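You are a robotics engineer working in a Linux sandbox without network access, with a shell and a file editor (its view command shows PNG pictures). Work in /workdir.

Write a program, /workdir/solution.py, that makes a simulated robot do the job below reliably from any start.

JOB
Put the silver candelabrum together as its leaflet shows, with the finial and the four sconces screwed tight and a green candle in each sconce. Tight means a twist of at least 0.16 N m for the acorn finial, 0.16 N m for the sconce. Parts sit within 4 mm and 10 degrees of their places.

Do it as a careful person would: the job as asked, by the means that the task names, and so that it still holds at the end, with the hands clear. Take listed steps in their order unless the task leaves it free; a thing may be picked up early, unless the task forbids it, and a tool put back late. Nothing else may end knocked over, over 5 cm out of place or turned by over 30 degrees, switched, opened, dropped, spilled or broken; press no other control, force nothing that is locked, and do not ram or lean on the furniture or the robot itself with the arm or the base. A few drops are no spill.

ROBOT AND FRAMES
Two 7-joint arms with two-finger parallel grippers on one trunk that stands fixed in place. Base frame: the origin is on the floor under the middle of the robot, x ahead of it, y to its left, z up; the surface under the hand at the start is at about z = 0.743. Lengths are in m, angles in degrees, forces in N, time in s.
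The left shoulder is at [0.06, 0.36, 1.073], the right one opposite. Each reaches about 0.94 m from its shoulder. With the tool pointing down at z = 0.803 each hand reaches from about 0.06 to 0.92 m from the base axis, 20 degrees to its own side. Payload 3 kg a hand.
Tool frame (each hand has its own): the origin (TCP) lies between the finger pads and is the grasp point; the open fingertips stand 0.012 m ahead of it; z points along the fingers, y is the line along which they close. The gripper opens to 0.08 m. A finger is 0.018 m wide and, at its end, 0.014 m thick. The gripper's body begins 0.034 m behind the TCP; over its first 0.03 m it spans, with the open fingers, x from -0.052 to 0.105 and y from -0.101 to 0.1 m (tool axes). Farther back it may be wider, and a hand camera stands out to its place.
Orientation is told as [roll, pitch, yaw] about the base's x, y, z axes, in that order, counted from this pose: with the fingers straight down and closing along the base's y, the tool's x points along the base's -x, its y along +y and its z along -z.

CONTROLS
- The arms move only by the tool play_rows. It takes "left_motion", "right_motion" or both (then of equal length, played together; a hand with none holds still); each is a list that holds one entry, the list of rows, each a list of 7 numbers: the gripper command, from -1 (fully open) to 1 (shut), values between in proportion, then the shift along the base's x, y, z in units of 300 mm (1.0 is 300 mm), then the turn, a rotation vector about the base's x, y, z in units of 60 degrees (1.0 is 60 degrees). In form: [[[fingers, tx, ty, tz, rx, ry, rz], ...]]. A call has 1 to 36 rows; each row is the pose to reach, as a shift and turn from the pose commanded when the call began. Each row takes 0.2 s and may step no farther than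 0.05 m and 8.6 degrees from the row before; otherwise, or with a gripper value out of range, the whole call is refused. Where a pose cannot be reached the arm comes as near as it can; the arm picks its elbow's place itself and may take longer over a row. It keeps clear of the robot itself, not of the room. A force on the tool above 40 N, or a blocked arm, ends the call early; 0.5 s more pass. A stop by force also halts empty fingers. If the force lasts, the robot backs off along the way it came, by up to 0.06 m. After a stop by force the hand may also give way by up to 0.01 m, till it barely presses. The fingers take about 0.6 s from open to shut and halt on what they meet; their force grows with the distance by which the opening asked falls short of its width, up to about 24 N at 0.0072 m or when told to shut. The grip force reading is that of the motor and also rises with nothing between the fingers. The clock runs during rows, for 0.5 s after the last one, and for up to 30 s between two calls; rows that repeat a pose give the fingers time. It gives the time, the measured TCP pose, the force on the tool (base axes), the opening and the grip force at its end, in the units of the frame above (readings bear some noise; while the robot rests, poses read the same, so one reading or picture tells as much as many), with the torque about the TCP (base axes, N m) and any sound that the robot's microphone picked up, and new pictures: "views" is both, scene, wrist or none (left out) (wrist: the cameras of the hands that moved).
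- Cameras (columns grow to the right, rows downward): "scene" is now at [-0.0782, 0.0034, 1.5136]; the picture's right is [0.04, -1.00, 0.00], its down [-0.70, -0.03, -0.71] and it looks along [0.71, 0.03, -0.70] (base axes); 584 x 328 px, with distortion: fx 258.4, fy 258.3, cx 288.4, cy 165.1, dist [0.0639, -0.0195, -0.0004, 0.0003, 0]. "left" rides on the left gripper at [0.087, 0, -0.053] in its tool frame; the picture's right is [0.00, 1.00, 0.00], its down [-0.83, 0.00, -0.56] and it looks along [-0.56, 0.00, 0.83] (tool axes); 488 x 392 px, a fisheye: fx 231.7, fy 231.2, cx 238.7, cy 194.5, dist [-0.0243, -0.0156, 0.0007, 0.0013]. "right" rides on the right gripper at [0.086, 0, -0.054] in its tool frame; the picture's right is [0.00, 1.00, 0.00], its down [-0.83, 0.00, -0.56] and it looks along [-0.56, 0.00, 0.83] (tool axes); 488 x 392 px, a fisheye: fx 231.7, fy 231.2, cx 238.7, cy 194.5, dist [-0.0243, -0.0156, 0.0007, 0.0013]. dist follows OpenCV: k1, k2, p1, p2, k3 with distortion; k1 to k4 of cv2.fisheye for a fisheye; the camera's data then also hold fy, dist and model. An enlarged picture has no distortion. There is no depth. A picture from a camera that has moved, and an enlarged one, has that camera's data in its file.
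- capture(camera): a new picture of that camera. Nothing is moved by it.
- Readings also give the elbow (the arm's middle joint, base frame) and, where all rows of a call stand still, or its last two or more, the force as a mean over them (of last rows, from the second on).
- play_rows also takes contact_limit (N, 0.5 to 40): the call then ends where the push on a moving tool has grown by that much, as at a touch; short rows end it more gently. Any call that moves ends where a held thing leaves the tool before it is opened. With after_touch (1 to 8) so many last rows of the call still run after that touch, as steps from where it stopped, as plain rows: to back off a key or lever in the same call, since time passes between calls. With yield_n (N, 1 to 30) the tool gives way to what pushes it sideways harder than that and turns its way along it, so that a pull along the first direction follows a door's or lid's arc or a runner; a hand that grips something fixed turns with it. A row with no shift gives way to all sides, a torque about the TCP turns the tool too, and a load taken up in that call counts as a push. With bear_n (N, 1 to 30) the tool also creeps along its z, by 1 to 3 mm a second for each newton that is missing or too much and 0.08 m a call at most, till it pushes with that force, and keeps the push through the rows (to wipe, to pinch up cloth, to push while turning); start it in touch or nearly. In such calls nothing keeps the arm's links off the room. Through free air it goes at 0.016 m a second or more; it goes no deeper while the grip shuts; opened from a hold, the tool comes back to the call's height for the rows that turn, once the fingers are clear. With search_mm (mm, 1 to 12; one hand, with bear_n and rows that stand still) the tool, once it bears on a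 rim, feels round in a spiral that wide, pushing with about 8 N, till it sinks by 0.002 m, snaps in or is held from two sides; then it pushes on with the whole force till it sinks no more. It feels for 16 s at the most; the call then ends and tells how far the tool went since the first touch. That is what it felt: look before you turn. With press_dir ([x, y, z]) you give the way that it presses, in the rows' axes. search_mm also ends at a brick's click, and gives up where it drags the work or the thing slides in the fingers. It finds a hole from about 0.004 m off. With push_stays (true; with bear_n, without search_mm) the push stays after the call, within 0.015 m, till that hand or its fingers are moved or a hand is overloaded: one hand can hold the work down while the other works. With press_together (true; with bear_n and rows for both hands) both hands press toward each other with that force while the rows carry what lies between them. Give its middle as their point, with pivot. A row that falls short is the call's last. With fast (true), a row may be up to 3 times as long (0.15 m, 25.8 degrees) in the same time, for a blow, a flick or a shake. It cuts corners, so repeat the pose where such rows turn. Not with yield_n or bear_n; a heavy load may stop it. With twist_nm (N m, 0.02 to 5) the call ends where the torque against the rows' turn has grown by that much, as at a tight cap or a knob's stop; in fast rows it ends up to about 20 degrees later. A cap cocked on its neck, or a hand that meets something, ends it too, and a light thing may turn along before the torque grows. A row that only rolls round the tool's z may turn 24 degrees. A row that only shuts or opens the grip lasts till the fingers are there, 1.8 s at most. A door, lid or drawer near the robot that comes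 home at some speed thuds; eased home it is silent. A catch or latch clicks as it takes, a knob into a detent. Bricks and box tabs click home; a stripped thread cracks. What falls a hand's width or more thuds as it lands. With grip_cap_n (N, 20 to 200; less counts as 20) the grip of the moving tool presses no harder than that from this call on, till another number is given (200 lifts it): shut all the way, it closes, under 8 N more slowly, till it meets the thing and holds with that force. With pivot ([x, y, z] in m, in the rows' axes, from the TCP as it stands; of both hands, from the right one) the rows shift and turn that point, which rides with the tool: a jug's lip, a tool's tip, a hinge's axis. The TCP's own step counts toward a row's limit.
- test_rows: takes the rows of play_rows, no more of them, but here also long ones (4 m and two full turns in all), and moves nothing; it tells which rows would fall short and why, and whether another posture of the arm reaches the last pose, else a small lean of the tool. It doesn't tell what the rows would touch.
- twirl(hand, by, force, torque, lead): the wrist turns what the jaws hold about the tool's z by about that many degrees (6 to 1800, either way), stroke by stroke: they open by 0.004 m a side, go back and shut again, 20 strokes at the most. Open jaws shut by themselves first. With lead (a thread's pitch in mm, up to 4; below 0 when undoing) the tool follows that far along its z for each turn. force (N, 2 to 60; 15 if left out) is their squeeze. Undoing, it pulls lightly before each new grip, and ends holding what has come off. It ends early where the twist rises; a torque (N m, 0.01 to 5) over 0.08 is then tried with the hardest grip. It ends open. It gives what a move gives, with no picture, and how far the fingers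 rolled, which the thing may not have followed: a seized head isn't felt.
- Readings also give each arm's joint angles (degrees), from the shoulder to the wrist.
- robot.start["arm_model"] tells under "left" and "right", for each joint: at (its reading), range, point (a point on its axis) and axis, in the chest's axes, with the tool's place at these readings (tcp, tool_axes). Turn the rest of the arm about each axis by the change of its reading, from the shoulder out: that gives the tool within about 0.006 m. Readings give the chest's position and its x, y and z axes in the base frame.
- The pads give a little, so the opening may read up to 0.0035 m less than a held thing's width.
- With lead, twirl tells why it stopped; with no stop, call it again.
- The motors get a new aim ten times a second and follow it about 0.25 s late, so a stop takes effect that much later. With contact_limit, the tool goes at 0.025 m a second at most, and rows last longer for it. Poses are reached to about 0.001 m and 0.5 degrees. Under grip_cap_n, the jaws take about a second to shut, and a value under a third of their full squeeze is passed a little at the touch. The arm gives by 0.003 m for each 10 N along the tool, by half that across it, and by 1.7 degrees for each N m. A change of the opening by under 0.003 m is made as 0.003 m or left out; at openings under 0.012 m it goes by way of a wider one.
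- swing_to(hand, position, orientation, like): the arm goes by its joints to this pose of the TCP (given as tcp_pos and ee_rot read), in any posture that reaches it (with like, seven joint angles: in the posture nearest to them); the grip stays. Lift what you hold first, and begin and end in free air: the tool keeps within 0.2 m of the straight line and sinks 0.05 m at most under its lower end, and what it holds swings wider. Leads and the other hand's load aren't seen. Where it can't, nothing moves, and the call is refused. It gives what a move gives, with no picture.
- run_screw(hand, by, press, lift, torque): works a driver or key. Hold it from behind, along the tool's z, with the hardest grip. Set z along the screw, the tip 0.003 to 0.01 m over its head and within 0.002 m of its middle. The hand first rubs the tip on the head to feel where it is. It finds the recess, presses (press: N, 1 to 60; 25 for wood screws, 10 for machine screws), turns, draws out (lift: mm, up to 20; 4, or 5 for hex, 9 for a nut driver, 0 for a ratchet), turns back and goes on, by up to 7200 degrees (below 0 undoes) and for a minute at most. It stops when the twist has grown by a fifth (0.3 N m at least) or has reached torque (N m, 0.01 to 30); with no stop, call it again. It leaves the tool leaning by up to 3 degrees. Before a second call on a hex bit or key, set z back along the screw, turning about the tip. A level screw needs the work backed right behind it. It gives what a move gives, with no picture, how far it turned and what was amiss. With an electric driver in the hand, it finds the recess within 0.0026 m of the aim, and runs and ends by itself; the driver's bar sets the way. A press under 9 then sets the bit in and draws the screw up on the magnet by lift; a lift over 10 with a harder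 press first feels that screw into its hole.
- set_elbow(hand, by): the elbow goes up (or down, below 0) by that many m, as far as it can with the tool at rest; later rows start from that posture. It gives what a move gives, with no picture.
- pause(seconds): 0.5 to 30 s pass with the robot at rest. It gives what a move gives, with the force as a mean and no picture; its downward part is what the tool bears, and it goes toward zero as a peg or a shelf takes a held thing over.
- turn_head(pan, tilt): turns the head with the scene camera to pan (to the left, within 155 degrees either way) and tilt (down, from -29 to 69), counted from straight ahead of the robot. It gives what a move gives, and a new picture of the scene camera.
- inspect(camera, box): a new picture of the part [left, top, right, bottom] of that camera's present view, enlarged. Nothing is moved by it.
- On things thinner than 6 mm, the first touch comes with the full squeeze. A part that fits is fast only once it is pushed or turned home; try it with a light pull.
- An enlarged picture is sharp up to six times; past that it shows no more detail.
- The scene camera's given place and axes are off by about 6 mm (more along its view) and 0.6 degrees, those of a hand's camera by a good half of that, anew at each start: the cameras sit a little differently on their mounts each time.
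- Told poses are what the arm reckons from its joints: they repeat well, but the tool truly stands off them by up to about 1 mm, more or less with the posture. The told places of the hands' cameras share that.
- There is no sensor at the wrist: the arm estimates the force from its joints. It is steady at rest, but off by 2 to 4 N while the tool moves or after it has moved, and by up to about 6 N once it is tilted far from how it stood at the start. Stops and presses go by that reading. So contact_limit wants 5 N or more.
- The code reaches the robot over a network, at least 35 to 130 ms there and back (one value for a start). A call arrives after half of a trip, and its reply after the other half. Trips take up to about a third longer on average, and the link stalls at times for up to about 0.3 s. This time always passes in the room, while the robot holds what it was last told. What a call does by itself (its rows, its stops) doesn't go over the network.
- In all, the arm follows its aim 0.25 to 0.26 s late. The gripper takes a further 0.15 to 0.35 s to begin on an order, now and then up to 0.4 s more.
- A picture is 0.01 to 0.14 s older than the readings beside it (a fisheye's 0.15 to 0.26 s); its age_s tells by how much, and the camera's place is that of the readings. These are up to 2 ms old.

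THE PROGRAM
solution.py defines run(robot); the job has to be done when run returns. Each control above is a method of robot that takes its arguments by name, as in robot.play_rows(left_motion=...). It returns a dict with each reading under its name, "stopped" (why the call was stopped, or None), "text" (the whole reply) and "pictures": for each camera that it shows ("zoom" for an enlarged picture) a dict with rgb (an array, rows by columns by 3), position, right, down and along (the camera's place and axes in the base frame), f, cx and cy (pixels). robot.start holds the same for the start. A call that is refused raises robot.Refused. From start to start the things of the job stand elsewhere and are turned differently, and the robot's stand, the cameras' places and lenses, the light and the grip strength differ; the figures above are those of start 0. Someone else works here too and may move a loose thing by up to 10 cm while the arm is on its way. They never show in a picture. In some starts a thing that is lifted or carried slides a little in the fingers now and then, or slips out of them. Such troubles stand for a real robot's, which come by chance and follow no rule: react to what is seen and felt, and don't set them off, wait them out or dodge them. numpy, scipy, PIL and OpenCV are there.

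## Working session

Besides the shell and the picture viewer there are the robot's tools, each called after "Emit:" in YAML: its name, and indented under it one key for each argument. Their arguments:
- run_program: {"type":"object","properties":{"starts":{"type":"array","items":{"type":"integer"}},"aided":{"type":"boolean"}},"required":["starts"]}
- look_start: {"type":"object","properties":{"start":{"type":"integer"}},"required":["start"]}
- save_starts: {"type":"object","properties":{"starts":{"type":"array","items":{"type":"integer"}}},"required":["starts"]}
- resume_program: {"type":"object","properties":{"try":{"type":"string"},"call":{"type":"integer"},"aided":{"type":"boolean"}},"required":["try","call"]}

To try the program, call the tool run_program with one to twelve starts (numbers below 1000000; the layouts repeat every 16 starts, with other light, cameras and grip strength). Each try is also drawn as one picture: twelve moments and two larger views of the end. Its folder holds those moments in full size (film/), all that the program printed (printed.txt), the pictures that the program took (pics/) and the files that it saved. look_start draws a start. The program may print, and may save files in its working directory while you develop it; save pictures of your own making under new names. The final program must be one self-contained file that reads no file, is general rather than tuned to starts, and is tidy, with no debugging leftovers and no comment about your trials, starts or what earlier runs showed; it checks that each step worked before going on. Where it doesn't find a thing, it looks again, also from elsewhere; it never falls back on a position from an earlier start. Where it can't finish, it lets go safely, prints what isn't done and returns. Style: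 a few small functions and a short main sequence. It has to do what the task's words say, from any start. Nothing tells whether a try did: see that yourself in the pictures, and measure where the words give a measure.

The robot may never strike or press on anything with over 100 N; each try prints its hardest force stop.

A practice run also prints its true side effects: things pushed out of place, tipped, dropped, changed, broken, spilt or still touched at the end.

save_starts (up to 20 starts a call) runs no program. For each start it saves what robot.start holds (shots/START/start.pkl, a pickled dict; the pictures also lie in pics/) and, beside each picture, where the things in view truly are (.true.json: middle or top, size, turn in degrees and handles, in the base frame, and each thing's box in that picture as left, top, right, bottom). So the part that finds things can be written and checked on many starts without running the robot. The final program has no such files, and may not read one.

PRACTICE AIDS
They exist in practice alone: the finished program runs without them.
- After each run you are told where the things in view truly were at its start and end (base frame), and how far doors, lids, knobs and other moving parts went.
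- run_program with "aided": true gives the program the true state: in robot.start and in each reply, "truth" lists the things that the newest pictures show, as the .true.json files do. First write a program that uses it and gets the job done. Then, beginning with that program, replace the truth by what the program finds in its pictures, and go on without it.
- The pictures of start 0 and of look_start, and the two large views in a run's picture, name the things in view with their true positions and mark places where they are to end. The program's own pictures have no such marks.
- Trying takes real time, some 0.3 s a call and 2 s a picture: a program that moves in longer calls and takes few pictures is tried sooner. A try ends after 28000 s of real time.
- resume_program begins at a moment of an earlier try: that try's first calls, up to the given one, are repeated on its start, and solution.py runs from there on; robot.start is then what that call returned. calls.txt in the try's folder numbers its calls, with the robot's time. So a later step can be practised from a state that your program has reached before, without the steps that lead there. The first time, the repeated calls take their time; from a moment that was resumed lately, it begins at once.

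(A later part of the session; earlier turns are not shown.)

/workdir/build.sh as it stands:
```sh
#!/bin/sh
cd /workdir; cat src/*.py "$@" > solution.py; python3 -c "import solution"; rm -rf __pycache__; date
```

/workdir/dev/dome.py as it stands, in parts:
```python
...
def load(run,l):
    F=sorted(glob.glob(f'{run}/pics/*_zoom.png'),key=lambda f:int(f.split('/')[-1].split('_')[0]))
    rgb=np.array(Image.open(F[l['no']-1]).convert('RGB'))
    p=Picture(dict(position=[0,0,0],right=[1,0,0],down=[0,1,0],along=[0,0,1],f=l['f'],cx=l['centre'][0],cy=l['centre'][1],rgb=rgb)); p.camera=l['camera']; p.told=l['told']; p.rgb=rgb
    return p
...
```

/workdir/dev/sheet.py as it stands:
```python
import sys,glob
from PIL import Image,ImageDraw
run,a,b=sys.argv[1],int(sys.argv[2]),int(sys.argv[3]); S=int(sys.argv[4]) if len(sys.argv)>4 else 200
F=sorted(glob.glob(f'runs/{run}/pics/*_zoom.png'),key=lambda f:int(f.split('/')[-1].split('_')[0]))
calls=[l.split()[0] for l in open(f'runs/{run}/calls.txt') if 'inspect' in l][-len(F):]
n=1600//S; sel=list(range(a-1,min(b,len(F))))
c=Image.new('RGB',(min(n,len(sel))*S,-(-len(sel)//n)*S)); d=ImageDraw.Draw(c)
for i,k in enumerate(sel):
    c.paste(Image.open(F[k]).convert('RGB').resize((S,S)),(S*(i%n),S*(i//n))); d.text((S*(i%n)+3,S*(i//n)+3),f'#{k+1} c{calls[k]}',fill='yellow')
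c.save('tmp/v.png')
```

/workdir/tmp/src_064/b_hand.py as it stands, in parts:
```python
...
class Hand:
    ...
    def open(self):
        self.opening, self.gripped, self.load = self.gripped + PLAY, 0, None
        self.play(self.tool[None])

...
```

View /workdir/tmp/v.png

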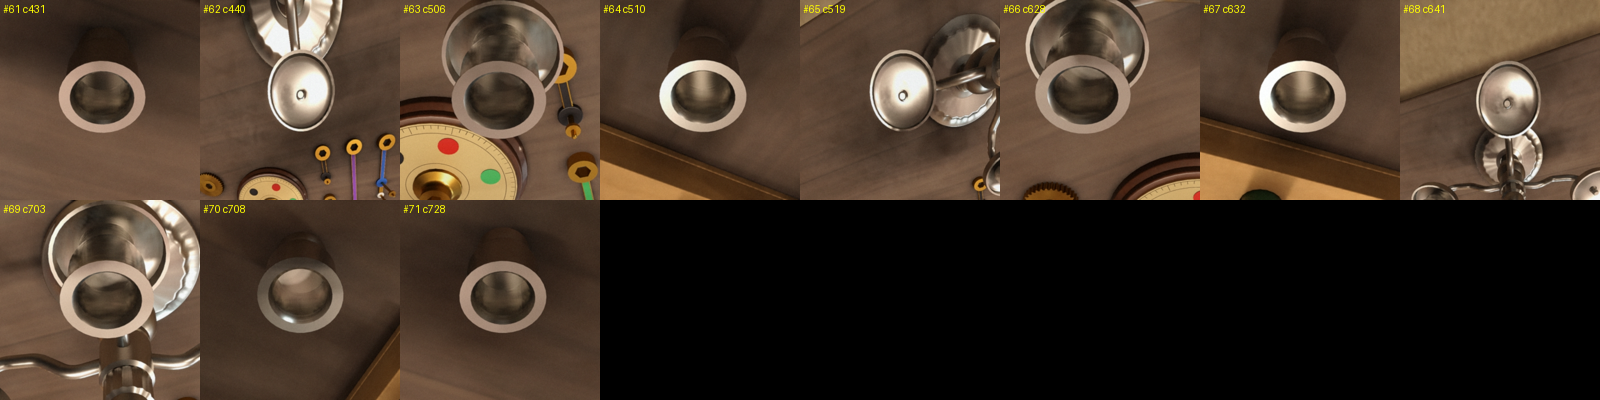

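```bash
cd /workdir && cat src/*.py | awk 'length>120'; ./build.sh; python3 dev/lint.py | grep -v nodoc; diff tmp/solution_064.py solution.py; cp solution.py tmp/solution_068.py; rm -rf tmp/src_068; cp -r src tmp/src_068; md5sum solution.py
```

```text
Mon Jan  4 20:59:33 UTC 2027
unused def run
long mount 22
717,718c717,721
<         tools[tilts > 40, :2, 3] -= 5 * MM * tools[tilts > 40, :2, 2]
<         return self.choose(hand, frame @ inv(attitude) @ tools, part)
---
>         tools = frame @ inv(attitude) @ tools
>         # What the arm lacks in reach is made up by gripping nearer to the fingertips.
>         lack = (norm(hand.wrists(tools) - hand.shoulder, axis=1).min() - FARTHEST) / MM
>         tools[tilts > 40, :2, 3] -= np.interp(lack, [0, 5], [5, 11]) * MM * tools[tilts > 40, :2, 2]
>         return self.choose(hand, tools, part)
bcb931412fb41c45a13ae8768b16e351  solution.py
```

Emit:
run_program:
  starts: [82012,82013,82014,82015,82016,82017,82018,82019,82020,82021,82022,82023]

```text
start 82012: the program ran to its end; ended at 1499 s after 775 calls; force stops 0; side effects: none; picture: runs/068_start82012/film.png
truly, at the start (base frame, m): candelabrum foot middle [0.71, 0.021, 0.802], turned -86.0 degrees; baluster stem middle [0.611, 0.109, 0.766], turned -92.0 degrees; four-armed branch middle [0.835, 0.197, 0.753], turned -91.0 degrees; drip pan middle [0.59, -0.05, 0.736], turned -84.0 degrees; green candle middle [0.668, -0.223, 0.786], turned -95.0 degrees; drip pan middle [0.831, -0.015, 0.736], turned -65.0 degrees; green candle middle [0.727, -0.229, 0.786], turned -95.0 degrees; drip pan middle [0.712, -0.102, 0.736], turned -94.0 degrees; green candle middle [0.787, -0.234, 0.786], turned -95.0 degrees; drip pan middle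 [0.899, -0.112, 0.736], turned -95.0 degrees; green candle middle [0.847, -0.24, 0.786], turned -95.0 degrees; acorn finial middle [0.672, 0.16, 0.75], turned -57.0 degrees; sconce middle [0.567, -0.166, 0.75], turned -72.0 degrees; sconce middle [0.634, -0.154, 0.75], turned -75.0 degrees; sconce middle [0.701, -0.165, 0.75], turned -101.0 degrees; sconce middle [0.827, -0.155, 0.75], turned -114.0 degrees
truly, at the end (base frame, m): candelabrum foot middle [0.627, -0.6, 0.802], turned -146.0 degrees; baluster stem middle [0.626, -0.6, 0.796], turned -138.0 degrees; four-armed branch middle [0.627, -0.6, 0.853], turned 124.0 degrees; drip pan middle [0.709, -0.617, 0.872], turned -66.0 degrees; green candle middle [0.71, -0.617, 0.935], turned -159.0 degrees; drip pan middle [0.544, -0.583, 0.872], turned -98.0 degrees; green candle middle [0.611, -0.683, 0.935], turned -129.0 degrees; drip pan middle [0.61, -0.683, 0.872], turned -160.0 degrees; green candle middle [0.544, -0.583, 0.935], turned -129.0 degrees; drip pan middle [0.643, -0.518, 0.872], turned -114.0 degrees; green candle middle [0.643, -0.517, 0.935], turned -114.0 degrees; acorn finial middle [0.627, -0.6, 0.88], turned -145.0 degrees; sconce middle [0.71, -0.616, 0.888], turned -129.0 degrees; sconce middle [0.61, -0.683, 0.888], turned -134.0 degrees; sconce middle [0.544, -0.583, 0.888], turned 142.0 degrees; sconce middle [0.643, -0.517, 0.888], turned -62.0 degrees
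Setback: the rod is not seen where it is expected
The candelabrum is complete.

start 82013: the program ran to its end; ended at 1391 s after 705 calls; force stops 0; side effects: none; picture: runs/068_start82013/film.png
truly, at the start (base frame, m): candelabrum foot middle [0.703, 0.022, 0.815], turned -79.0 degrees; baluster stem middle [0.667, 0.167, 0.779], turned -66.0 degrees; four-armed branch middle [0.805, 0.192, 0.767], turned -85.0 degrees; drip pan middle [0.572, -0.025, 0.749], turned -123.0 degrees; green candle middle [0.557, -0.262, 0.799], turned -102.0 degrees; drip pan middle [0.677, -0.101, 0.749], turned -90.0 degrees; green candle middle [0.615, -0.274, 0.799], turned -102.0 degrees; drip pan middle [0.766, -0.102, 0.749], turned -81.0 degrees; green candle middle [0.674, -0.286, 0.799], turned -102.0 degrees; drip pan middle [0.838, -0.104, 0.749], turned -103.0 degrees; green candle middle [0.733, -0.299, 0.799], turned -102.0 degrees; acorn finial middle [0.568, 0.212, 0.763], turned -107.0 degrees; sconce middle [0.58, -0.203, 0.763], turned -102.0 degrees; sconce middle [0.637, -0.199, 0.763], turned -87.0 degrees; sconce middle [0.731, -0.2, 0.763], turned -63.0 degrees; sconce middle [0.789, -0.194, 0.763], turned -82.0 degrees
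truly, at the end (base frame, m): candelabrum foot middle [0.584, -0.549, 0.815], turned -143.0 degrees; baluster stem middle [0.583, -0.549, 0.809], turned -148.0 degrees; four-armed branch middle [0.584, -0.549, 0.866], turned -142.0 degrees; drip pan middle [0.668, -0.56, 0.885], turned 177.0 degrees; green candle middle [0.596, -0.465, 0.948], turned -114.0 degrees; drip pan middle [0.575, -0.633, 0.885], turned 173.0 degrees; green candle middle [0.501, -0.538, 0.948], turned -138.0 degrees; drip pan middle [0.501, -0.538, 0.885], turned -65.0 degrees; green candle middle [0.574, -0.633, 0.948], turned -146.0 degrees; drip pan middle [0.596, -0.465, 0.885], turned -153.0 degrees; green candle middle [0.669, -0.56, 0.948], turned -138.0 degrees; acorn finial middle [0.584, -0.549, 0.893], turned 162.0 degrees; sconce middle [0.595, -0.465, 0.901], turned -71.0 degrees; sconce middle [0.5, -0.538, 0.901], turned 164.0 degrees; sconce middle [0.574, -0.633, 0.901], turned -53.0 degrees; sconce middle [0.669, -0.56, 0.901], turned -136.0 degrees
Setback: the pan has slipped
The candelabrum is complete.

start 82014: the program ran to its end; ended at 1495 s after 767 calls; force stops 0; side effects: none; picture: runs/068_start82014/film.png
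truly, at the start (base frame, m): candelabrum foot middle [0.712, 0.008, 0.808], turned -109.0 degrees; baluster stem middle [0.71, 0.119, 0.773], turned -84.0 degrees; four-armed branch middle [0.866, 0.166, 0.76], turned -93.0 degrees; drip pan middle [0.595, 0.012, 0.743], turned -84.0 degrees; green candle middle [0.568, -0.31, 0.793], turned -77.0 degrees; drip pan middle [0.832, -0.025, 0.743], turned -98.0 degrees; green candle middle [0.627, -0.297, 0.793], turned -77.0 degrees; drip pan middle [0.735, -0.118, 0.743], turned -87.0 degrees; green candle middle [0.685, -0.283, 0.793], turned -77.0 degrees; drip pan middle [0.89, -0.137, 0.743], turned -112.0 degrees; green candle middle [0.744, -0.27, 0.793], turned -77.0 degrees; acorn finial middle [0.708, 0.229, 0.757], turned -130.0 degrees; sconce middle [0.642, -0.177, 0.757], turned -80.0 degrees; sconce middle [0.733, -0.191, 0.757], turned -103.0 degrees; sconce middle [0.792, -0.177, 0.757], turned -111.0 degrees; sconce middle [0.843, -0.219, 0.757], turned -104.0 degrees
truly, at the end (base frame, m): candelabrum foot middle [0.6, -0.584, 0.808], turned -159.0 degrees; baluster stem middle [0.599, -0.584, 0.803], turned -167.0 degrees; four-armed branch middle [0.599, -0.585, 0.86], turned 111.0 degrees; drip pan middle [0.634, -0.507, 0.878], turned -146.0 degrees; green candle middle [0.522, -0.55, 0.941], turned -108.0 degrees; drip pan middle [0.565, -0.661, 0.879], turned -167.0 degrees; green candle middle [0.564, -0.662, 0.941], turned -115.0 degrees; drip pan middle [0.676, -0.619, 0.878], turned 154.0 degrees; green candle middle [0.677, -0.619, 0.941], turned -56.0 degrees; drip pan middle [0.522, -0.551, 0.879], turned 171.0 degrees; green candle middle [0.635, -0.507, 0.941], turned -100.0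 degrees; acorn finial middle [0.6, -0.584, 0.887], turned 137.0 degrees; sconce middle [0.634, -0.507, 0.894], turned -84.0 degrees; sconce middle [0.564, -0.662, 0.894], turned -68.0 degrees; sconce middle [0.677, -0.619, 0.894], turned -153.0 degrees; sconce middle [0.522, -0.55, 0.894], turned -139.0 degrees
Setback: the foot has slipped
The candelabrum is complete.

start 82015: the program ran to its end; ended at 1649 s after 847 calls; force stops 0; side effects: none; picture: runs/068_start82015/film.png
truly, at the start (base frame, m): candelabrum foot middle [0.761, 0.177, 0.819], turned -102.0 degrees; baluster stem middle [0.616, 0.161, 0.784], turned -63.0 degrees; four-armed branch middle [0.783, 0.367, 0.771], turned -66.0 degrees; drip pan middle [0.632, 0.065, 0.754], turned -67.0 degrees; green candle middle [0.631, -0.145, 0.804], turned -85.0 degrees; drip pan middle [0.71, 0.051, 0.754], turned -87.0 degrees; green candle middle [0.691, -0.14, 0.804], turned -85.0 degrees; drip pan middle [0.781, 0.023, 0.754], turned -90.0 degrees; green candle middle [0.75, -0.134, 0.804], turned -85.0 degrees; drip pan middle [0.858, -0.012, 0.754], turned -89.0 degrees; green candle middle [0.81, -0.129, 0.804], turned -85.0 degrees; acorn finial middle [0.534, 0.329, 0.768], turned -79.0 degrees; sconce middle [0.653, -0.047, 0.768], turned -75.0 degrees; sconce middle [0.7, -0.057, 0.768], turned -83.0 degrees; sconce middle [0.786, -0.046, 0.768], turned -105.0 degrees; sconce middle [0.876, -0.077, 0.768], turned -59.0 degrees
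truly, at the end (base frame, m): candelabrum foot middle [0.687, -0.409, 0.819], turned -156.0 degrees; baluster stem middle [0.686, -0.408, 0.814], turned -116.0 degrees; four-armed branch middle [0.687, -0.409, 0.871], turned -66.0 degrees; drip pan middle [0.766, -0.438, 0.89], turned -88.0 degrees; green candle middle [0.717, -0.33, 0.953], turned -82.0 degrees; drip pan middle [0.657, -0.488, 0.89], turned 143.0 degrees; green candle middle [0.608, -0.379, 0.953], turned -104.0 degrees; drip pan middle [0.608, -0.379, 0.89], turned -133.0 degrees; green candle middle [0.657, -0.489, 0.953], turned -114.0 degrees; drip pan middle [0.718, -0.331, 0.89], turned 47.0 degrees; green candle middle [0.767, -0.44, 0.953], turned -167.0 degrees; acorn finial middle [0.687, -0.409, 0.898], turned -170.0 degrees; sconce middle [0.657, -0.489, 0.906], turned -61.0 degrees; sconce middle [0.608, -0.379, 0.906], turned -30.0 degrees; sconce middle [0.766, -0.439, 0.906], turned 173.0 degrees; sconce middle [0.717, -0.33, 0.906], turned -29.0 degrees
Setback: the foot is not seen where it is expected
The candelabrum is complete.

start 82016: the program ran to its end; ended at 1888 s after 963 calls; force stops 0; side effects: none; picture: runs/068_start82016/film.png
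truly, at the start (base frame, m): candelabrum foot middle [0.712, 0.133, 0.813], turned -82.0 degrees; baluster stem middle [0.649, 0.259, 0.777], turned -79.0 degrees; four-armed branch middle [0.778, 0.331, 0.764], turned -103.0 degrees; drip pan middle [0.63, 0.018, 0.747], turned -75.0 degrees; green candle middle [0.597, -0.184, 0.797], turned -86.0 degrees; drip pan middle [0.705, 0.007, 0.747], turned -101.0 degrees; green candle middle [0.657, -0.18, 0.797], turned -86.0 degrees; drip pan middle [0.776, 0.0, 0.747], turned -82.0 degrees; green candle middle [0.717, -0.176, 0.797], turned -86.0 degrees; drip pan middle [0.868, 0.027, 0.747], turned -94.0 degrees; green candle middle [0.777, -0.172, 0.797], turned -86.0 degrees; acorn finial middle [0.627, 0.372, 0.761], turned -104.0 degrees; sconce middle [0.565, 0.003, 0.761], turned -106.0 degrees; sconce middle [0.725, -0.109, 0.761], turned -74.0 degrees; sconce middle [0.776, -0.072, 0.761], turned -53.0 degrees; sconce middle [0.866, -0.075, 0.761], turned -72.0 degrees
truly, at the end (base frame, m): candelabrum foot middle [0.683, -0.451, 0.813], turned -128.0 degrees; baluster stem middle [0.682, -0.451, 0.807], turned -127.0 degrees; four-armed branch middle [0.683, -0.451, 0.864], turned 143.0 degrees; drip pan middle [0.767, -0.439, 0.883], turned -70.0 degrees; green candle middle [0.672, -0.367, 0.946], turned -103.0 degrees; drip pan middle [0.694, -0.534, 0.883], turned -95.0 degrees; green candle middle [0.599, -0.462, 0.946], turned -118.0 degrees; drip pan middle [0.599, -0.462, 0.883], turned -74.0 degrees; green candle middle [0.694, -0.535, 0.946], turned -73.0 degrees; drip pan middle [0.671, -0.367, 0.883], turned -78.0 degrees; green candle middle [0.767, -0.44, 0.946], turned 70.0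 degrees; acorn finial middle [0.683, -0.451, 0.891], turned 167.0 degrees; sconce middle [0.767, -0.44, 0.899], turned -125.0 degrees; sconce middle [0.598, -0.462, 0.899], turned 157.0 degrees; sconce middle [0.694, -0.535, 0.899], turned -118.0 degrees; sconce middle [0.671, -0.367, 0.899], turned -60.0 degrees
Setback: the stem has slipped
Setback: the stem has slipped
Setback: there is no way to grip the stem
Setback: the pan has slipped
The candelabrum is complete.

start 82017: the program ran to its end; ended at 1771 s after 915 calls; force stops 1, the hardest at 40 N; side effects: none; picture: runs/068_start82017/film.png
truly, at the start (base frame, m): candelabrum foot middle [0.702, 0.118, 0.803], turned -90.0 degrees; baluster stem middle [0.602, 0.221, 0.767], turned -75.0 degrees; four-armed branch middle [0.775, 0.286, 0.754], turned -91.0 degrees; drip pan middle [0.564, 0.035, 0.737], turned -100.0 degrees; green candle middle [0.655, -0.178, 0.787], turned -84.0 degrees; drip pan middle [0.68, -0.009, 0.737], turned -95.0 degrees; green candle middle [0.715, -0.172, 0.787], turned -84.0 degrees; drip pan middle [0.765, -0.005, 0.737], turned -76.0 degrees; green candle middle [0.775, -0.166, 0.787], turned -84.0 degrees; drip pan middle [0.849, 0.082, 0.737], turned -122.0 degrees; green candle middle [0.834, -0.16, 0.787], turned -84.0 degrees; acorn finial middle [0.572, 0.322, 0.751], turned -93.0 degrees; sconce middle [0.6, -0.106, 0.751], turned -77.0 degrees; sconce middle [0.697, -0.086, 0.751], turned -96.0 degrees; sconce middle [0.752, -0.081, 0.751], turned -48.0 degrees; sconce middle [0.867, -0.085, 0.751], turned -76.0 degrees
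truly, at the end (base frame, m): candelabrum foot middle [0.659, -0.44, 0.803], turned -142.0 degrees; baluster stem middle [0.659, -0.441, 0.797], turned -127.0 degrees; four-armed branch middle [0.659, -0.44, 0.854], turned 128.0 degrees; drip pan middle [0.743, -0.45, 0.873], turned -171.0 degrees; green candle middle [0.67, -0.356, 0.936], turned -99.0 degrees; drip pan middle [0.649, -0.524, 0.873], turned 154.0 degrees; green candle middle [0.575, -0.43, 0.936], turned -107.0 degrees; drip pan middle [0.576, -0.428, 0.873], turned -173.0 degrees; green candle middle [0.649, -0.524, 0.936], turned -116.0 degrees; drip pan middle [0.67, -0.357, 0.873], turned 162.0 degrees; green candle middle [0.743, -0.451, 0.936], turned -86.0 degrees; acorn finial middle [0.659, -0.44, 0.881], turned 174.0 degrees; sconce middle [0.743, -0.451, 0.889], turned -97.0 degrees; sconce middle [0.575, -0.429, 0.889], turned -63.0 degrees; sconce middle [0.649, -0.524, 0.889], turned -36.0 degrees; sconce middle [0.67, -0.356, 0.889], turned -100.0 degrees
Setback: the pan has slipped
Setback: the pan has slipped
Setback: the sconce is not in its seat
The candelabrum is complete.

start 82018: the program ran to its end; ended at 1660 s after 859 calls; force stops 0; side effects: none; picture: runs/068_start82018/film.png
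truly, at the start (base frame, m): candelabrum foot middle [0.759, 0.094, 0.808], turned -75.0 degrees; baluster stem middle [0.636, 0.208, 0.773], turned -94.0 degrees; four-armed branch middle [0.813, 0.285, 0.76], turned -102.0 degrees; drip pan middle [0.654, -0.04, 0.743], turned -88.0 degrees; green candle middle [0.625, -0.182, 0.793], turned -94.0 degrees; drip pan middle [0.611, 0.092, 0.743], turned -124.0 degrees; green candle middle [0.685, -0.186, 0.793], turned -94.0 degrees; drip pan middle [0.729, -0.043, 0.743], turned -91.0 degrees; green candle middle [0.745, -0.19, 0.793], turned -94.0 degrees; drip pan middle [0.831, -0.029, 0.743], turned -120.0 degrees; green candle middle [0.804, -0.194, 0.793], turned -94.0 degrees; acorn finial middle [0.589, 0.296, 0.757], turned -114.0 degrees; sconce middle [0.605, -0.099, 0.757], turned -108.0 degrees; sconce middle [0.651, 0.02, 0.757], turned -111.0 degrees; sconce middle [0.733, -0.112, 0.757], turned -108.0 degrees; sconce middle [0.923, -0.138, 0.757], turned -120.0 degrees
truly, at the end (base frame, m): candelabrum foot middle [0.643, -0.492, 0.808], turned -129.0 degrees; baluster stem middle [0.642, -0.491, 0.803], turned 164.0 degrees; four-armed branch middle [0.643, -0.491, 0.86], turned 141.0 degrees; drip pan middle [0.559, -0.5, 0.879], turned 152.0 degrees; green candle middle [0.633, -0.407, 0.942], turned -123.0 degrees; drip pan middle [0.726, -0.483, 0.879], turned -136.0 degrees; green candle middle [0.652, -0.576, 0.942], turned -126.0 degrees; drip pan middle [0.652, -0.575, 0.879], turned -77.0 degrees; green candle middle [0.727, -0.483, 0.942], turned -126.0 degrees; drip pan middle [0.633, -0.407, 0.879], turned -172.0 degrees; green candle middle [0.559, -0.501, 0.942], turned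 -124.0 degrees; acorn finial middle [0.643, -0.492, 0.887], turned 101.0 degrees; sconce middle [0.652, -0.576, 0.895], turned -112.0 degrees; sconce middle [0.727, -0.482, 0.895], turned 155.0 degrees; sconce middle [0.558, -0.501, 0.895], turned -66.0 degrees; sconce middle [0.634, -0.407, 0.895], turned -126.0 degrees
Setback: the pan has slipped
Setback: the sconce is not in its seat
The candelabrum is complete.

start 82019: the program ran to its end; ended at 1417 s after 713 calls; force stops 0; side effects: none; picture: runs/068_start82019/film.png
truly, at the start (base frame, m): candelabrum foot middle [0.764, 0.022, 0.819], turned -86.0 degrees; baluster stem middle [0.662, 0.17, 0.783], turned -93.0 degrees; four-armed branch middle [0.846, 0.205, 0.77], turned -85.0 degrees; drip pan middle [0.633, -0.084, 0.753], turned -96.0 degrees; green candle middle [0.638, -0.24, 0.803], turned -97.0 degrees; drip pan middle [0.705, -0.1, 0.753], turned -94.0 degrees; green candle middle [0.698, -0.247, 0.803], turned -97.0 degrees; drip pan middle [0.784, -0.097, 0.753], turned -122.0 degrees; green candle middle [0.757, -0.255, 0.803], turned -97.0 degrees; drip pan middle [0.877, -0.082, 0.753], turned -106.0 degrees; green candle middle [0.817, -0.263, 0.803], turned -97.0 degrees; acorn finial middle [0.678, 0.274, 0.767], turned -108.0 degrees; sconce middle [0.558, -0.115, 0.767], turned -73.0 degrees; sconce middle [0.66, -0.159, 0.767], turned -68.0 degrees; sconce middle [0.772, -0.178, 0.767], turned -89.0 degrees; sconce middle [0.874, -0.183, 0.767], turned -94.0 degrees
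truly, at the end (base frame, m): candelabrum foot middle [0.606, -0.53, 0.819], turned -114.0 degrees; baluster stem middle [0.605, -0.53, 0.813], turned 179.0 degrees; four-armed branch middle [0.606, -0.53, 0.87], turned 156.0 degrees; drip pan middle [0.637, -0.609, 0.889], turned -97.0 degrees; green candle middle [0.575, -0.451, 0.952], turned -120.0 degrees; drip pan middle [0.527, -0.56, 0.889], turned 169.0 degrees; green candle middle [0.527, -0.561, 0.952], turned -128.0 degrees; drip pan middle [0.685, -0.5, 0.889], turned -87.0 degrees; green candle middle [0.637, -0.609, 0.952], turned -128.0 degrees; drip pan middle [0.575, -0.451, 0.889], turned -175.0 degrees; green candle middle [0.685, -0.5, 0.952], turned -129.0 degrees; acorn finial middle [0.606, -0.53, 0.897], turned 151.0 degrees; sconce middle [0.685, -0.499, 0.905], turned -133.0 degrees; sconce middle [0.636, -0.609, 0.905], turned -35.0 degrees; sconce middle [0.526, -0.561, 0.905], turned -41.0 degrees; sconce middle [0.575, -0.451, 0.905], turned -129.0 degrees
The candelabrum is complete.

start 82020: the program ran to its end; ended at 1466 s after 802 calls; force stops 0; side effects: none; picture: runs/068_start82020/film.png
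truly, at the start (base frame, m): candelabrum foot middle [0.729, -0.003, 0.813], turned -107.0 degrees; baluster stem middle [0.653, 0.151, 0.778], turned -119.0 degrees; four-armed branch middle [0.829, 0.211, 0.765], turned -117.0 degrees; drip pan middle [0.598, 0.013, 0.748], turned -109.0 degrees; green candle middle [0.574, -0.258, 0.798], turned -103.0 degrees; drip pan middle [0.709, -0.119, 0.748], turned -91.0 degrees; green candle middle [0.633, -0.271, 0.798], turned -103.0 degrees; drip pan middle [0.784, -0.129, 0.748], turned -96.0 degrees; green candle middle [0.691, -0.284, 0.798], turned -103.0 degrees; drip pan middle [0.872, -0.02, 0.748], turned -123.0 degrees; green candle middle [0.75, -0.298, 0.798], turned -103.0 degrees; acorn finial middle [0.665, 0.234, 0.762], turned -77.0 degrees; sconce middle [0.594, -0.181, 0.762], turned -80.0 degrees; sconce middle [0.672, -0.176, 0.762], turned -109.0 degrees; sconce middle [0.797, -0.2, 0.762], turned -78.0 degrees; sconce middle [0.856, -0.209, 0.762], turned -77.0 degrees
truly, at the end (base frame, m): candelabrum foot middle [0.613, -0.557, 0.813], turned -158.0 degrees; baluster stem middle [0.612, -0.557, 0.808], turned 180.0 degrees; four-armed branch middle [0.613, -0.557, 0.865], turned -159.0 degrees; drip pan middle [0.689, -0.591, 0.884], turned -170.0 degrees; green candle middle [0.647, -0.48, 0.947], turned -119.0 degrees; drip pan middle [0.579, -0.634, 0.884], turned -144.0 degrees; green candle middle [0.535, -0.523, 0.947], turned -126.0 degrees; drip pan middle [0.536, -0.522, 0.884], turned 166.0 degrees; green candle middle [0.579, -0.634, 0.947], turned -142.0 degrees; drip pan middle [0.647, -0.479, 0.884], turned -154.0 degrees; green candle middle [0.69, -0.591, 0.947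], turned -104.0 degrees; acorn finial middle [0.613, -0.557, 0.892], turned -166.0 degrees; sconce middle [0.578, -0.634, 0.9], turned -59.0 degrees; sconce middle [0.535, -0.522, 0.9], turned -60.0 degrees; sconce middle [0.69, -0.591, 0.9], turned -125.0 degrees; sconce middle [0.647, -0.479, 0.9], turned -101.0 degrees
The candelabrum is complete.

start 82021: the program ran to its end; ended at 1456 s after 765 calls; force stops 0; side effects: none; picture: runs/068_start82021/film.png
truly, at the start (base frame, m): candelabrum foot middle [0.781, 0.106, 0.81], turned -93.0 degrees; baluster stem middle [0.623, 0.203, 0.774], turned -84.0 degrees; four-armed branch middle [0.786, 0.299, 0.761], turned -80.0 degrees; drip pan middle [0.639, -0.085, 0.744], turned -100.0 degrees; green candle middle [0.643, -0.182, 0.794], turned -83.0 degrees; drip pan middle [0.646, 0.068, 0.744], turned -54.0 degrees; green candle middle [0.703, -0.174, 0.794], turned -83.0 degrees; drip pan middle [0.722, -0.014, 0.744], turned -88.0 degrees; green candle middle [0.762, -0.166, 0.794], turned -83.0 degrees; drip pan middle [0.832, -0.031, 0.744], turned -121.0 degrees; green candle middle [0.822, -0.159, 0.794], turned -83.0 degrees; acorn finial middle [0.677, 0.253, 0.758], turned -85.0 degrees; sconce middle [0.573, -0.009, 0.758], turned -54.0 degrees; sconce middle [0.717, -0.096, 0.758], turned -94.0 degrees; sconce middle [0.814, -0.1, 0.758], turned -84.0 degrees; sconce middle [0.902, -0.115, 0.758], turned -87.0 degrees
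truly, at the end (base frame, m): candelabrum foot middle [0.656, -0.46, 0.81], turned -142.0 degrees; baluster stem middle [0.656, -0.459, 0.804], turned -133.0 degrees; four-armed branch middle [0.656, -0.46, 0.861], turned 127.0 degrees; drip pan middle [0.573, -0.448, 0.88], turned -85.0 degrees; green candle middle [0.668, -0.376, 0.943], turned -100.0 degrees; drip pan middle [0.739, -0.471, 0.88], turned -85.0 degrees; green candle middle [0.74, -0.471, 0.943], turned -94.0 degrees; drip pan middle [0.645, -0.543, 0.88], turned -58.0 degrees; green candle middle [0.645, -0.544, 0.943], turned -115.0 degrees; drip pan middle [0.668, -0.375, 0.88], turned -165.0 degrees; green candle middle [0.573, -0.448, 0.943], turned -106.0 degrees; acorn finial middle [0.656, -0.46, 0.888], turned -178.0 degrees; sconce middle [0.74, -0.471, 0.896], turned -110.0 degrees; sconce middle [0.645, -0.544, 0.896], turned -60.0 degrees; sconce middle [0.572, -0.448, 0.896], turned -179.0 degrees; sconce middle [0.668, -0.376, 0.896], turned -65.0 degrees
The candelabrum is complete.

start 82022: the program ran to its end; ended at 1511 s after 805 calls; force stops 0; side effects: none; picture: runs/068_start82022/film.png
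truly, at the start (base frame, m): candelabrum foot middle [0.734, 0.031, 0.812], turned -78.0 degrees; baluster stem middle [0.702, 0.193, 0.777], turned -98.0 degrees; four-armed branch middle [0.836, 0.225, 0.764], turned -80.0 degrees; drip pan middle [0.643, -0.099, 0.747], turned -66.0 degrees; green candle middle [0.645, -0.228, 0.797], turned -96.0 degrees; drip pan middle [0.716, -0.102, 0.747], turned -92.0 degrees; green candle middle [0.705, -0.235, 0.797], turned -96.0 degrees; drip pan middle [0.787, -0.102, 0.747], turned -84.0 degrees; green candle middle [0.764, -0.242, 0.797], turned -96.0 degrees; drip pan middle [0.873, -0.033, 0.747], turned -77.0 degrees; green candle middle [0.824, -0.249, 0.797], turned -96.0 degrees; acorn finial middle [0.647, 0.272, 0.761], turned -84.0 degrees; sconce middle [0.57, -0.102, 0.761], turned -75.0 degrees; sconce middle [0.685, -0.168, 0.761], turned -85.0 degrees; sconce middle [0.809, -0.168, 0.761], turned -95.0 degrees; sconce middle [0.92, -0.193, 0.761], turned -82.0 degrees
truly, at the end (base frame, m): candelabrum foot middle [0.614, -0.502, 0.812], turned -100.0 degrees; baluster stem middle [0.614, -0.502, 0.807], turned -178.0 degrees; four-armed branch middle [0.614, -0.502, 0.864], turned -101.0 degrees; drip pan middle [0.685, -0.455, 0.883], turned -54.0 degrees; green candle middle [0.684, -0.455, 0.946], turned -121.0 degrees; drip pan middle [0.662, -0.572, 0.883], turned -140.0 degrees; green candle middle [0.543, -0.55, 0.946], turned -146.0 degrees; drip pan middle [0.544, -0.549, 0.883], turned 170.0 degrees; green candle middle [0.662, -0.573, 0.946], turned -45.0 degrees; drip pan middle [0.566, -0.433, 0.883], turned -175.0 degrees; green candle middle [0.566, -0.432, 0.946], turned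 -113.0 degrees; acorn finial middle [0.614, -0.502, 0.891], turned -175.0 degrees; sconce middle [0.684, -0.454, 0.899], turned -127.0 degrees; sconce middle [0.544, -0.55, 0.899], turned -46.0 degrees; sconce middle [0.661, -0.572, 0.899], turned -46.0 degrees; sconce middle [0.566, -0.432, 0.899], turned -107.0 degrees
The candelabrum is complete.

start 82023: the program ran to its end; ended at 1391 s after 745 calls; force stops 0; side effects: none; picture: runs/068_start82023/film.png
truly, at the start (base frame, m): candelabrum foot middle [0.774, 0.027, 0.818], turned -107.0 degrees; baluster stem middle [0.634, 0.063, 0.782], turned -59.0 degrees; four-armed branch middle [0.831, 0.248, 0.769], turned -97.0 degrees; drip pan middle [0.627, -0.077, 0.752], turned -97.0 degrees; green candle middle [0.603, -0.226, 0.802], turned -96.0 degrees; drip pan middle [0.698, -0.081, 0.752], turned -93.0 degrees; green candle middle [0.663, -0.232, 0.802], turned -96.0 degrees; drip pan middle [0.789, -0.096, 0.752], turned -94.0 degrees; green candle middle [0.722, -0.238, 0.802], turned -96.0 degrees; drip pan middle [0.865, -0.101, 0.752], turned -102.0 degrees; green candle middle [0.782, -0.245, 0.802], turned -96.0 degrees; acorn finial middle [0.726, 0.14, 0.766], turned -124.0 degrees; sconce middle [0.558, -0.069, 0.766], turned -125.0 degrees; sconce middle [0.586, -0.136, 0.766], turned -89.0 degrees; sconce middle [0.704, -0.14, 0.766], turned -76.0 degrees; sconce middle [0.823, -0.166, 0.766], turned -84.0 degrees
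truly, at the end (base frame, m): candelabrum foot middle [0.604, -0.54, 0.818], turned -150.0 degrees; baluster stem middle [0.603, -0.54, 0.812], turned -134.0 degrees; four-armed branch middle [0.604, -0.541, 0.869], turned -150.0 degrees; drip pan middle [0.583, -0.622, 0.888], turned -141.0 degrees; green candle middle [0.625, -0.459, 0.951], turned -117.0 degrees; drip pan middle [0.522, -0.518, 0.888], turned 163.0 degrees; green candle middle [0.522, -0.519, 0.951], turned -125.0 degrees; drip pan middle [0.686, -0.562, 0.888], turned -95.0 degrees; green candle middle [0.582, -0.623, 0.951], turned -133.0 degrees; drip pan middle [0.625, -0.459, 0.888], turned -169.0 degrees; green candle middle [0.686, -0.562, 0.951], turned -118.0 degrees; acorn finial middle [0.604, -0.54, 0.896], turned 160.0 degrees; sconce middle [0.582, -0.623, 0.904], turned 166.0 degrees; sconce middle [0.686, -0.562, 0.904], turned 81.0 degrees; sconce middle [0.625, -0.459, 0.904], turned -28.0 degrees; sconce middle [0.521, -0.519, 0.904], turned -134.0 degrees
The candelabrum is complete.
```

```bash
cd /workdir && for r in 82017 82018; do echo $r; awk '/inspect/{n++} /pause/{print $1, "pic",n}' runs/068_start$r/calls.txt | tr '\n' ';'; echo; done
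python3 - <<'E'
import subprocess
from PIL import Image
ims=[]
for r in (82017,82018):
    n=0;P=[]
    for l in open(f'/workdir/runs/068_start{r}/calls.txt'):
        n+='inspect' in l
        if 'pause' in l and n not in P: P.append(n)
    k=P[-2]
    subprocess.run(['python3','dev/sheet.py',f'068_start{r}',str(k-4),str(k+11)],cwd='/workdir'); ims.append(Image.open('/workdir/tmp/v.png').copy())
c=Image.new('RGB',(1600,800)); c.paste(ims[0],(0,0)); c.paste(ims[1],(0,400)); c.save('/workdir/tmp/v.png')
E
```

```text
82017
1 pic ;2 pic ;246 pic 27;248 pic 27;342 pic 43;343 pic 43;801 pic 69;802 pic 69;913 pic 87;914 pic 87;
82018
1 pic ;2 pic ;301 pic 34;303 pic 34;451 pic 51;452 pic 51;857 pic 82;858 pic 82;
```

View /workdir/tmp/v.png

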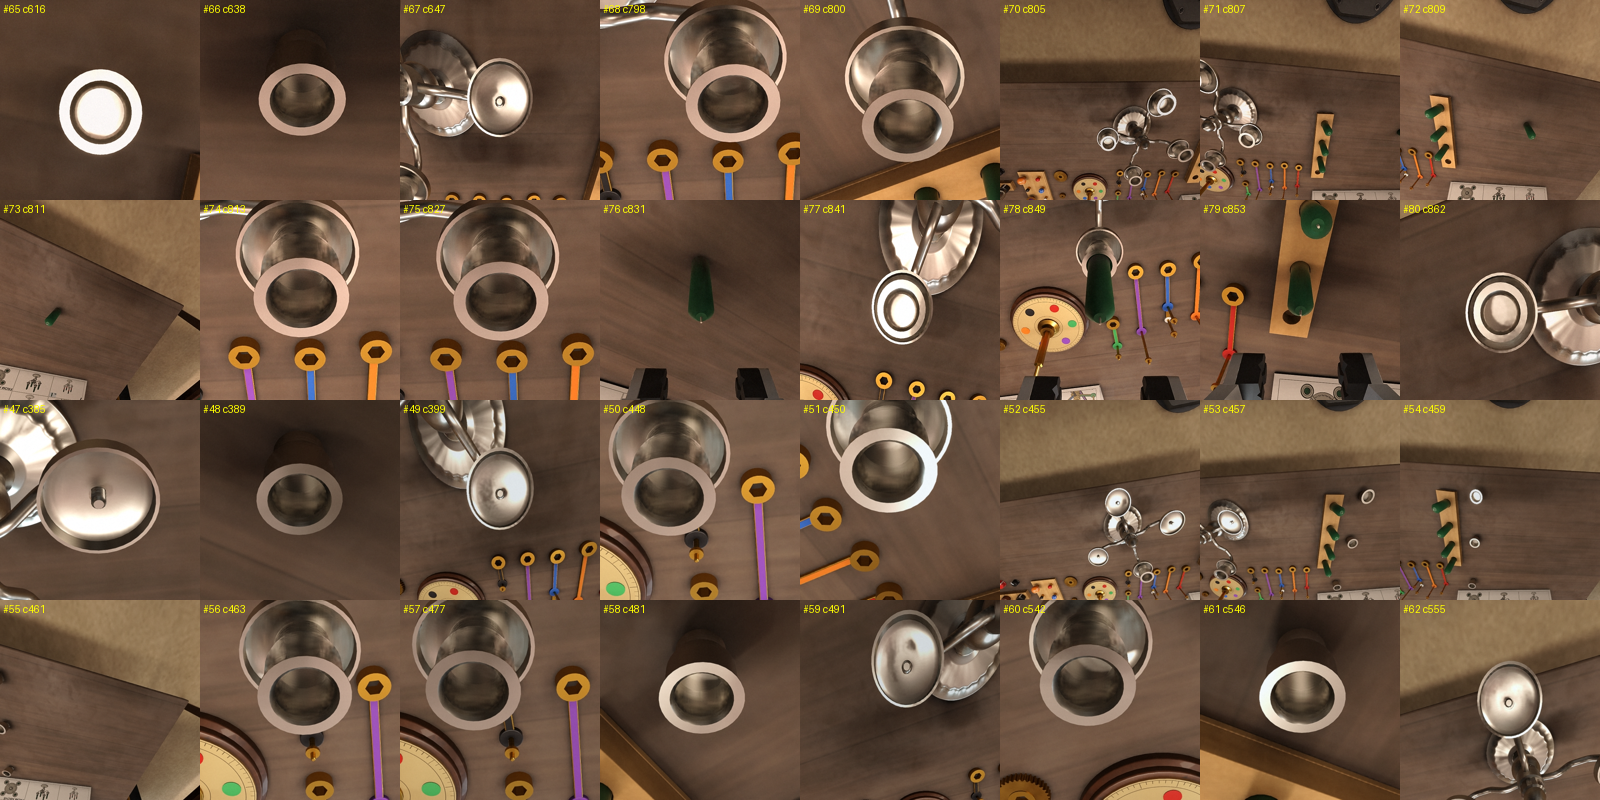

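```bash
cd /workdir && cat dev/undo2.py; cat build.sh; python3 - <<'E'
import pickle,glob
tried={d.split('start')[-1] for d in glob.glob('runs/*')}
for d in sorted(glob.glob('shots/*')):
    S=pickle.load(open(d+'/start.pkl','rb')); p=S['head pan, tilt'][0]
    if abs(p)>20: print(d[6:],int(d[6:])%16,p,'tried' if d[6:] in tried else 'UNTRIED')
E
```

```text
import numpy as np
from scipy.spatial.transform import Rotation as R
def run(robot):
    r=robot.pause(seconds=0.5)
    side='right' if r['right_tcp_pos'][2]<r['left_tcp_pos'][2] else 'left'
    S=dict(r=r,g=1-50/40)
    def play(rows,**k):
        S['r']=robot.play_rows(**{side+'_motion':[rows]},**k); return S['r']
    def go(p):
        for _ in range(2):
            d=np.array(p)-S['r'][side+'_tcp_pos']; n=int(np.linalg.norm(d)/.02)+1
            play([[S['g'],*(d*min(i/n,1)/.3).tolist(),0,0,0] for i in range(1,n+3)])
    def grip(g): S['g']=g; play([[g,0,0,0,0,0,0]]); return torque()
    def torque():
        S['r']=robot.pause(seconds=0.5); return S['r'][side+'_moment'][2]
    def truth():
        T=robot.capture(camera=side)['truth']; return T
    p=np.array(r[side+'_tcp_pos']); go(p+[0,0,.1])
    T=truth(); items=[t for t in T if t['name'] in('sconce','acorn finial')]
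    for it in items:
        def now():
            T=truth()
            t=min((t for t in T if t['name']==it['name']),key=lambda t:np.linalg.norm(np.subtract(t['centre'],it['centre'])))
            b=[t for t in T if ('foot' if 'finial' in it['name'] else 'branch') in t['name']]
            key=[k for k in t if 'yaw' in k or 'turn' in k][0]
            return t,(t[key]-b[0][key] if b else np.nan)
        fin='finial' in it['name']; w=25 if fin else 30
        grip(1-(w+16)/40); go(np.add(it['centre'],[0,0,.08]))
        t,a0=now(); c=np.add(t['centre'],[0,0,-.0045 if fin else .01]); go(c+[0,0,.05]); go(c)
        out=[]
        for i in range(9):
            play([[1,0,0,0,0,0,0]]); play([[1,0,0,0,0,0,4/60]],fast=True); m=S['r'][side+'_moment'][2]; ww=S['r'][side+'_grip_width']
            S['g']=1-(w+16)/40; play([[S['g'],0,0,0,0,0,0]]); m=S['r'][side+'_moment'][2]-m
            out.append(f"{m:.2f}@{(now()[1]-a0+180)%360-180:.0f}")
        print(it['name'][-6:],*out)
#!/bin/sh
cd /workdir; cat src/*.py "$@" > solution.py; python3 -c "import solution"; rm -rf __pycache__; date
213 5 40.7 tried
324 4 35.4 tried
326 6 -36.4 tried
337 1 23.0 UNTRIED
338 2 20.1 tried
341 5 36.3 tried
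358 6 37.8 tried
373 5 36.9 tried
389 5 41.9 tried
390 6 -36.8 tried
6 6 -39.6 tried
```

Emit:
save_starts:
  starts: [91004,91005,91006,91007,91008,91009,91010,91011,91012,91013,91014,91015,91016,91017,91018,91019,91020,91021,91022,91023]

```text
shots/91004: start.pkl, pics/000_scene.true.json, pics/000_right.true.json, pics/000_left.true.json
shots/91005: start.pkl, pics/000_scene.true.json, pics/000_right.true.json, pics/000_left.true.json
shots/91006: start.pkl, pics/000_scene.true.json, pics/000_right.true.json, pics/000_left.true.json
shots/91007: start.pkl, pics/000_scene.true.json, pics/000_right.true.json, pics/000_left.true.json
shots/91008: start.pkl, pics/000_scene.true.json, pics/000_right.true.json, pics/000_left.true.json
shots/91009: start.pkl, pics/000_scene.true.json, pics/000_right.true.json, pics/000_left.true.json
shots/91010: start.pkl, pics/000_scene.true.json, pics/000_right.true.json, pics/000_left.true.json
shots/91011: start.pkl, pics/000_scene.true.json, pics/000_right.true.json, pics/000_left.true.json
shots/91012: start.pkl, pics/000_scene.true.json, pics/000_right.true.json, pics/000_left.true.json
shots/91013: start.pkl, pics/000_scene.true.json, pics/000_right.true.json, pics/000_left.true.json
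shots/91014: start.pkl, pics/000_scene.true.json, pics/000_right.true.json, pics/000_left.true.json
shots/91015: start.pkl, pics/000_scene.true.json, pics/000_right.true.json, pics/000_left.true.json
shots/91016: start.pkl, pics/000_scene.true.json, pics/000_right.true.json, pics/000_left.true.json
shots/91017: start.pkl, pics/000_scene.true.json, pics/000_right.true.json, pics/000_left.true.json
shots/91018: start.pkl, pics/000_scene.true.json, pics/000_right.true.json, pics/000_left.true.json
shots/91019: start.pkl, pics/000_scene.true.json, pics/000_right.true.json, pics/000_left.true.json
shots/91020: start.pkl, pics/000_scene.true.json, pics/000_right.true.json, pics/000_left.true.json
shots/91021: start.pkl, pics/000_scene.true.json, pics/000_right.true.json, pics/000_left.true.json
shots/91022: start.pkl, pics/000_scene.true.json, pics/000_right.true.json, pics/000_left.true.json
shots/91023: start.pkl, pics/000_scene.true.json, pics/000_right.true.json, pics/000_left.true.json
```

Emit:
save_starts:
  starts: [91028,91029,91030,91044,91045,91046,91060,91061,91062,91026,91042,91058]

```text
shots/91028: start.pkl, pics/000_scene.true.json, pics/000_right.true.json, pics/000_left.true.json
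shots/91029: start.pkl, pics/000_scene.true.json, pics/000_right.true.json, pics/000_left.true.json
shots/91030: start.pkl, pics/000_scene.true.json, pics/000_right.true.json, pics/000_left.true.json
shots/91044: start.pkl, pics/000_scene.true.json, pics/000_right.true.json, pics/000_left.true.json
shots/91045: start.pkl, pics/000_scene.true.json, pics/000_right.true.json, pics/000_left.true.json
shots/91046: start.pkl, pics/000_scene.true.json, pics/000_right.true.json, pics/000_left.true.json
shots/91060: start.pkl, pics/000_scene.true.json, pics/000_right.true.json, pics/000_left.true.json
shots/91061: start.pkl, pics/000_scene.true.json, pics/000_right.true.json, pics/000_left.true.json
shots/91062: start.pkl, pics/000_scene.true.json, pics/000_right.true.json, pics/000_left.true.json
shots/91026: start.pkl, pics/000_scene.true.json, pics/000_right.true.json, pics/000_left.true.json
shots/91042: start.pkl, pics/000_scene.true.json, pics/000_right.true.json, pics/000_left.true.json
shots/91058: start.pkl, pics/000_scene.true.json, pics/000_right.true.json, pics/000_left.true.json
```

```bash
cd /workdir && python3 - <<'E'
import pickle,glob,json
for d in sorted(glob.glob('shots/91*')):
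    S=pickle.load(open(d+'/start.pkl','rb')); p=S['head pan, tilt'][0]
    j=json.load(open(d+'/pics/000_scene.true.json')); j=j if isinstance(j,list) else j.get('things',j.get('truth'))
    if abs(p)>20 or int(d[6:])%16==2: print(d[6:],int(d[6:])%16,p,[round(t['centre'][2]-.005,3) for t in j if 'pan' in t['name']][:1])
E
cp dev/undo2.py solution.py
```

```text
91010 2 3.6 [0.736]
91014 6 -36.3 [0.735]
91026 2 3.8 [0.749]
91028 4 37.3 [0.75]
91042 2 5.9 [0.737]
91058 2 21.6 [0.748]
91061 5 22.3 [0.741]
```

Emit:
resume_program:
  try: "068_start82017"
  call: 827
  aided: true

```text
start 82017: the program crashed; ended at 1745 s after 145 calls; force stops 1, the hardest at 40 N; side effects: cdl foot on the floor; cdl branch on the floor; cdl sconce1 on the floor; cdl pan2 on the floor; picture: runs/071_start82017/film.png
truly, at the start (base frame, m): candelabrum foot middle [0.702, 0.118, 0.803], turned -90.0 degrees; baluster stem middle [0.602, 0.221, 0.767], turned -75.0 degrees; four-armed branch middle [0.775, 0.286, 0.754], turned -91.0 degrees; drip pan middle [0.564, 0.035, 0.737], turned -100.0 degrees; green candle middle [0.655, -0.178, 0.787], turned -84.0 degrees; drip pan middle [0.68, -0.009, 0.737], turned -95.0 degrees; green candle middle [0.715, -0.172, 0.787], turned -84.0 degrees; drip pan middle [0.765, -0.005, 0.737], turned -76.0 degrees; green candle middle [0.775, -0.166, 0.787], turned -84.0 degrees; drip pan middle [0.849, 0.082, 0.737], turned -122.0 degrees; green candle middle [0.834, -0.16, 0.787], turned -84.0 degrees; acorn finial middle [0.572, 0.322, 0.751], turned -93.0 degrees; sconce middle [0.6, -0.106, 0.751], turned -77.0 degrees; sconce middle [0.697, -0.086, 0.751], turned -96.0 degrees; sconce middle [0.752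, -0.081, 0.751], turned -48.0 degrees; sconce middle [0.867, -0.085, 0.751], turned -76.0 degrees
truly, at the end (base frame, m): candelabrum foot middle [0.462, -0.418, 0.071], turned -112.0 degrees; baluster stem middle [0.467, -0.418, 0.069], turned -103.0 degrees; four-armed branch middle [0.413, -0.414, 0.088], turned 104.0 degrees; drip pan middle [0.424, -0.418, 0.174], turned -143.0 degrees; green candle middle [0.655, -0.178, 0.787], turned -84.0 degrees; drip pan middle [0.39, -0.497, 0.092], turned 129.0 degrees; green candle middle [0.715, -0.172, 0.787], turned -84.0 degrees; drip pan middle [0.368, -0.409, 0.015], turned -146.0 degrees; green candle middle [0.775, -0.166, 0.787], turned -84.0 degrees; drip pan middle [0.402, -0.33, 0.097], turned 144.0 degrees; green candle middle [0.652, 0.079, 0.782], turned -63.0 degrees; acorn finial middle [0.388, -0.413, 0.097], turned -123.0 degrees; sconce middle [0.409, -0.417, 0.18], turned -84.0 degrees; sconce middle [0.352, -0.408, 0.02], turned -84.0 degrees; sconce middle [0.374, -0.497, 0.097], turned -63.0 degrees; sconce middle [0.387, -0.328, 0.102], turned -95.0 degrees
finial 0.40@0 0.10@0 0.43@0 0.05@0 0.15@0 0.10@0 0.06@0 0.35@1 0.34@4
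sconce 0.13@3 0.29@7 0.13@11 0.12@14 0.04@18 0.00@22 -0.02@26 0.01@30 -0.01@34
sconce 0.00@7 0.00@7 0.00@7 0.00@7 0.00@7 0.00@7 0.03@7 0.00@7 0.00@7
Traceback (most recent call last):
  File "solution.py", line 29, in run
    t,a0=now(); c=np.add(t['centre'],[0,0,-.0045 if fin else .01]); go(c+[0,0,.05]); go(c)
                                                                    ~~^^^^^^^^^^^^^
  File "solution.py", line 12, in go
    play([[S['g'],*(d*min(i/n,1)/.3).tolist(),0,0,0] for i in range(1,n+3)])
    ~~~~^^^^^^^^^^^^^^^^^^^^^^^^^^^^^^^^^^^^^^^^^^^^^^^^^^^^^^^^^^^^^^^^^^^^
  File "solution.py", line 8, in play
    S['r']=robot.play_rows(**{side+'_motion':[rows]},**k); return S['r']
           ~~~~~~~~~~~~~~~^^^^^^^^^^^^^^^^^^^^^^^^^^^^^^^
Refused: the rows must be a list of 1 to 36 entries
```

```bash
cd /workdir && cp tmp/solution_068.py solution.py && md5sum solution.py runs/068_start82023/solution.py
```

```text
bcb931412fb41c45a13ae8768b16e351  solution.py
bcb931412fb41c45a13ae8768b16e351  runs/068_start82023/solution.py
```

```bash
cd /workdir && python3 - <<'E'
from PIL import Image
import glob
F=sorted(glob.glob('runs/071_start82017/pics/*_right.png'),key=lambda f:int(f.split('/')[-1].split('_')[0])); print(len(F))
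sel=F[-15:-7]
c=Image.new('RGB',(1464,588))
for i,f in enumerate(sel): c.paste(Image.open(f).convert('RGB').resize((366,294)),(366*(i%4),294*(i//4)))
c.save('tmp/v.png')
E
```

```text
32
```

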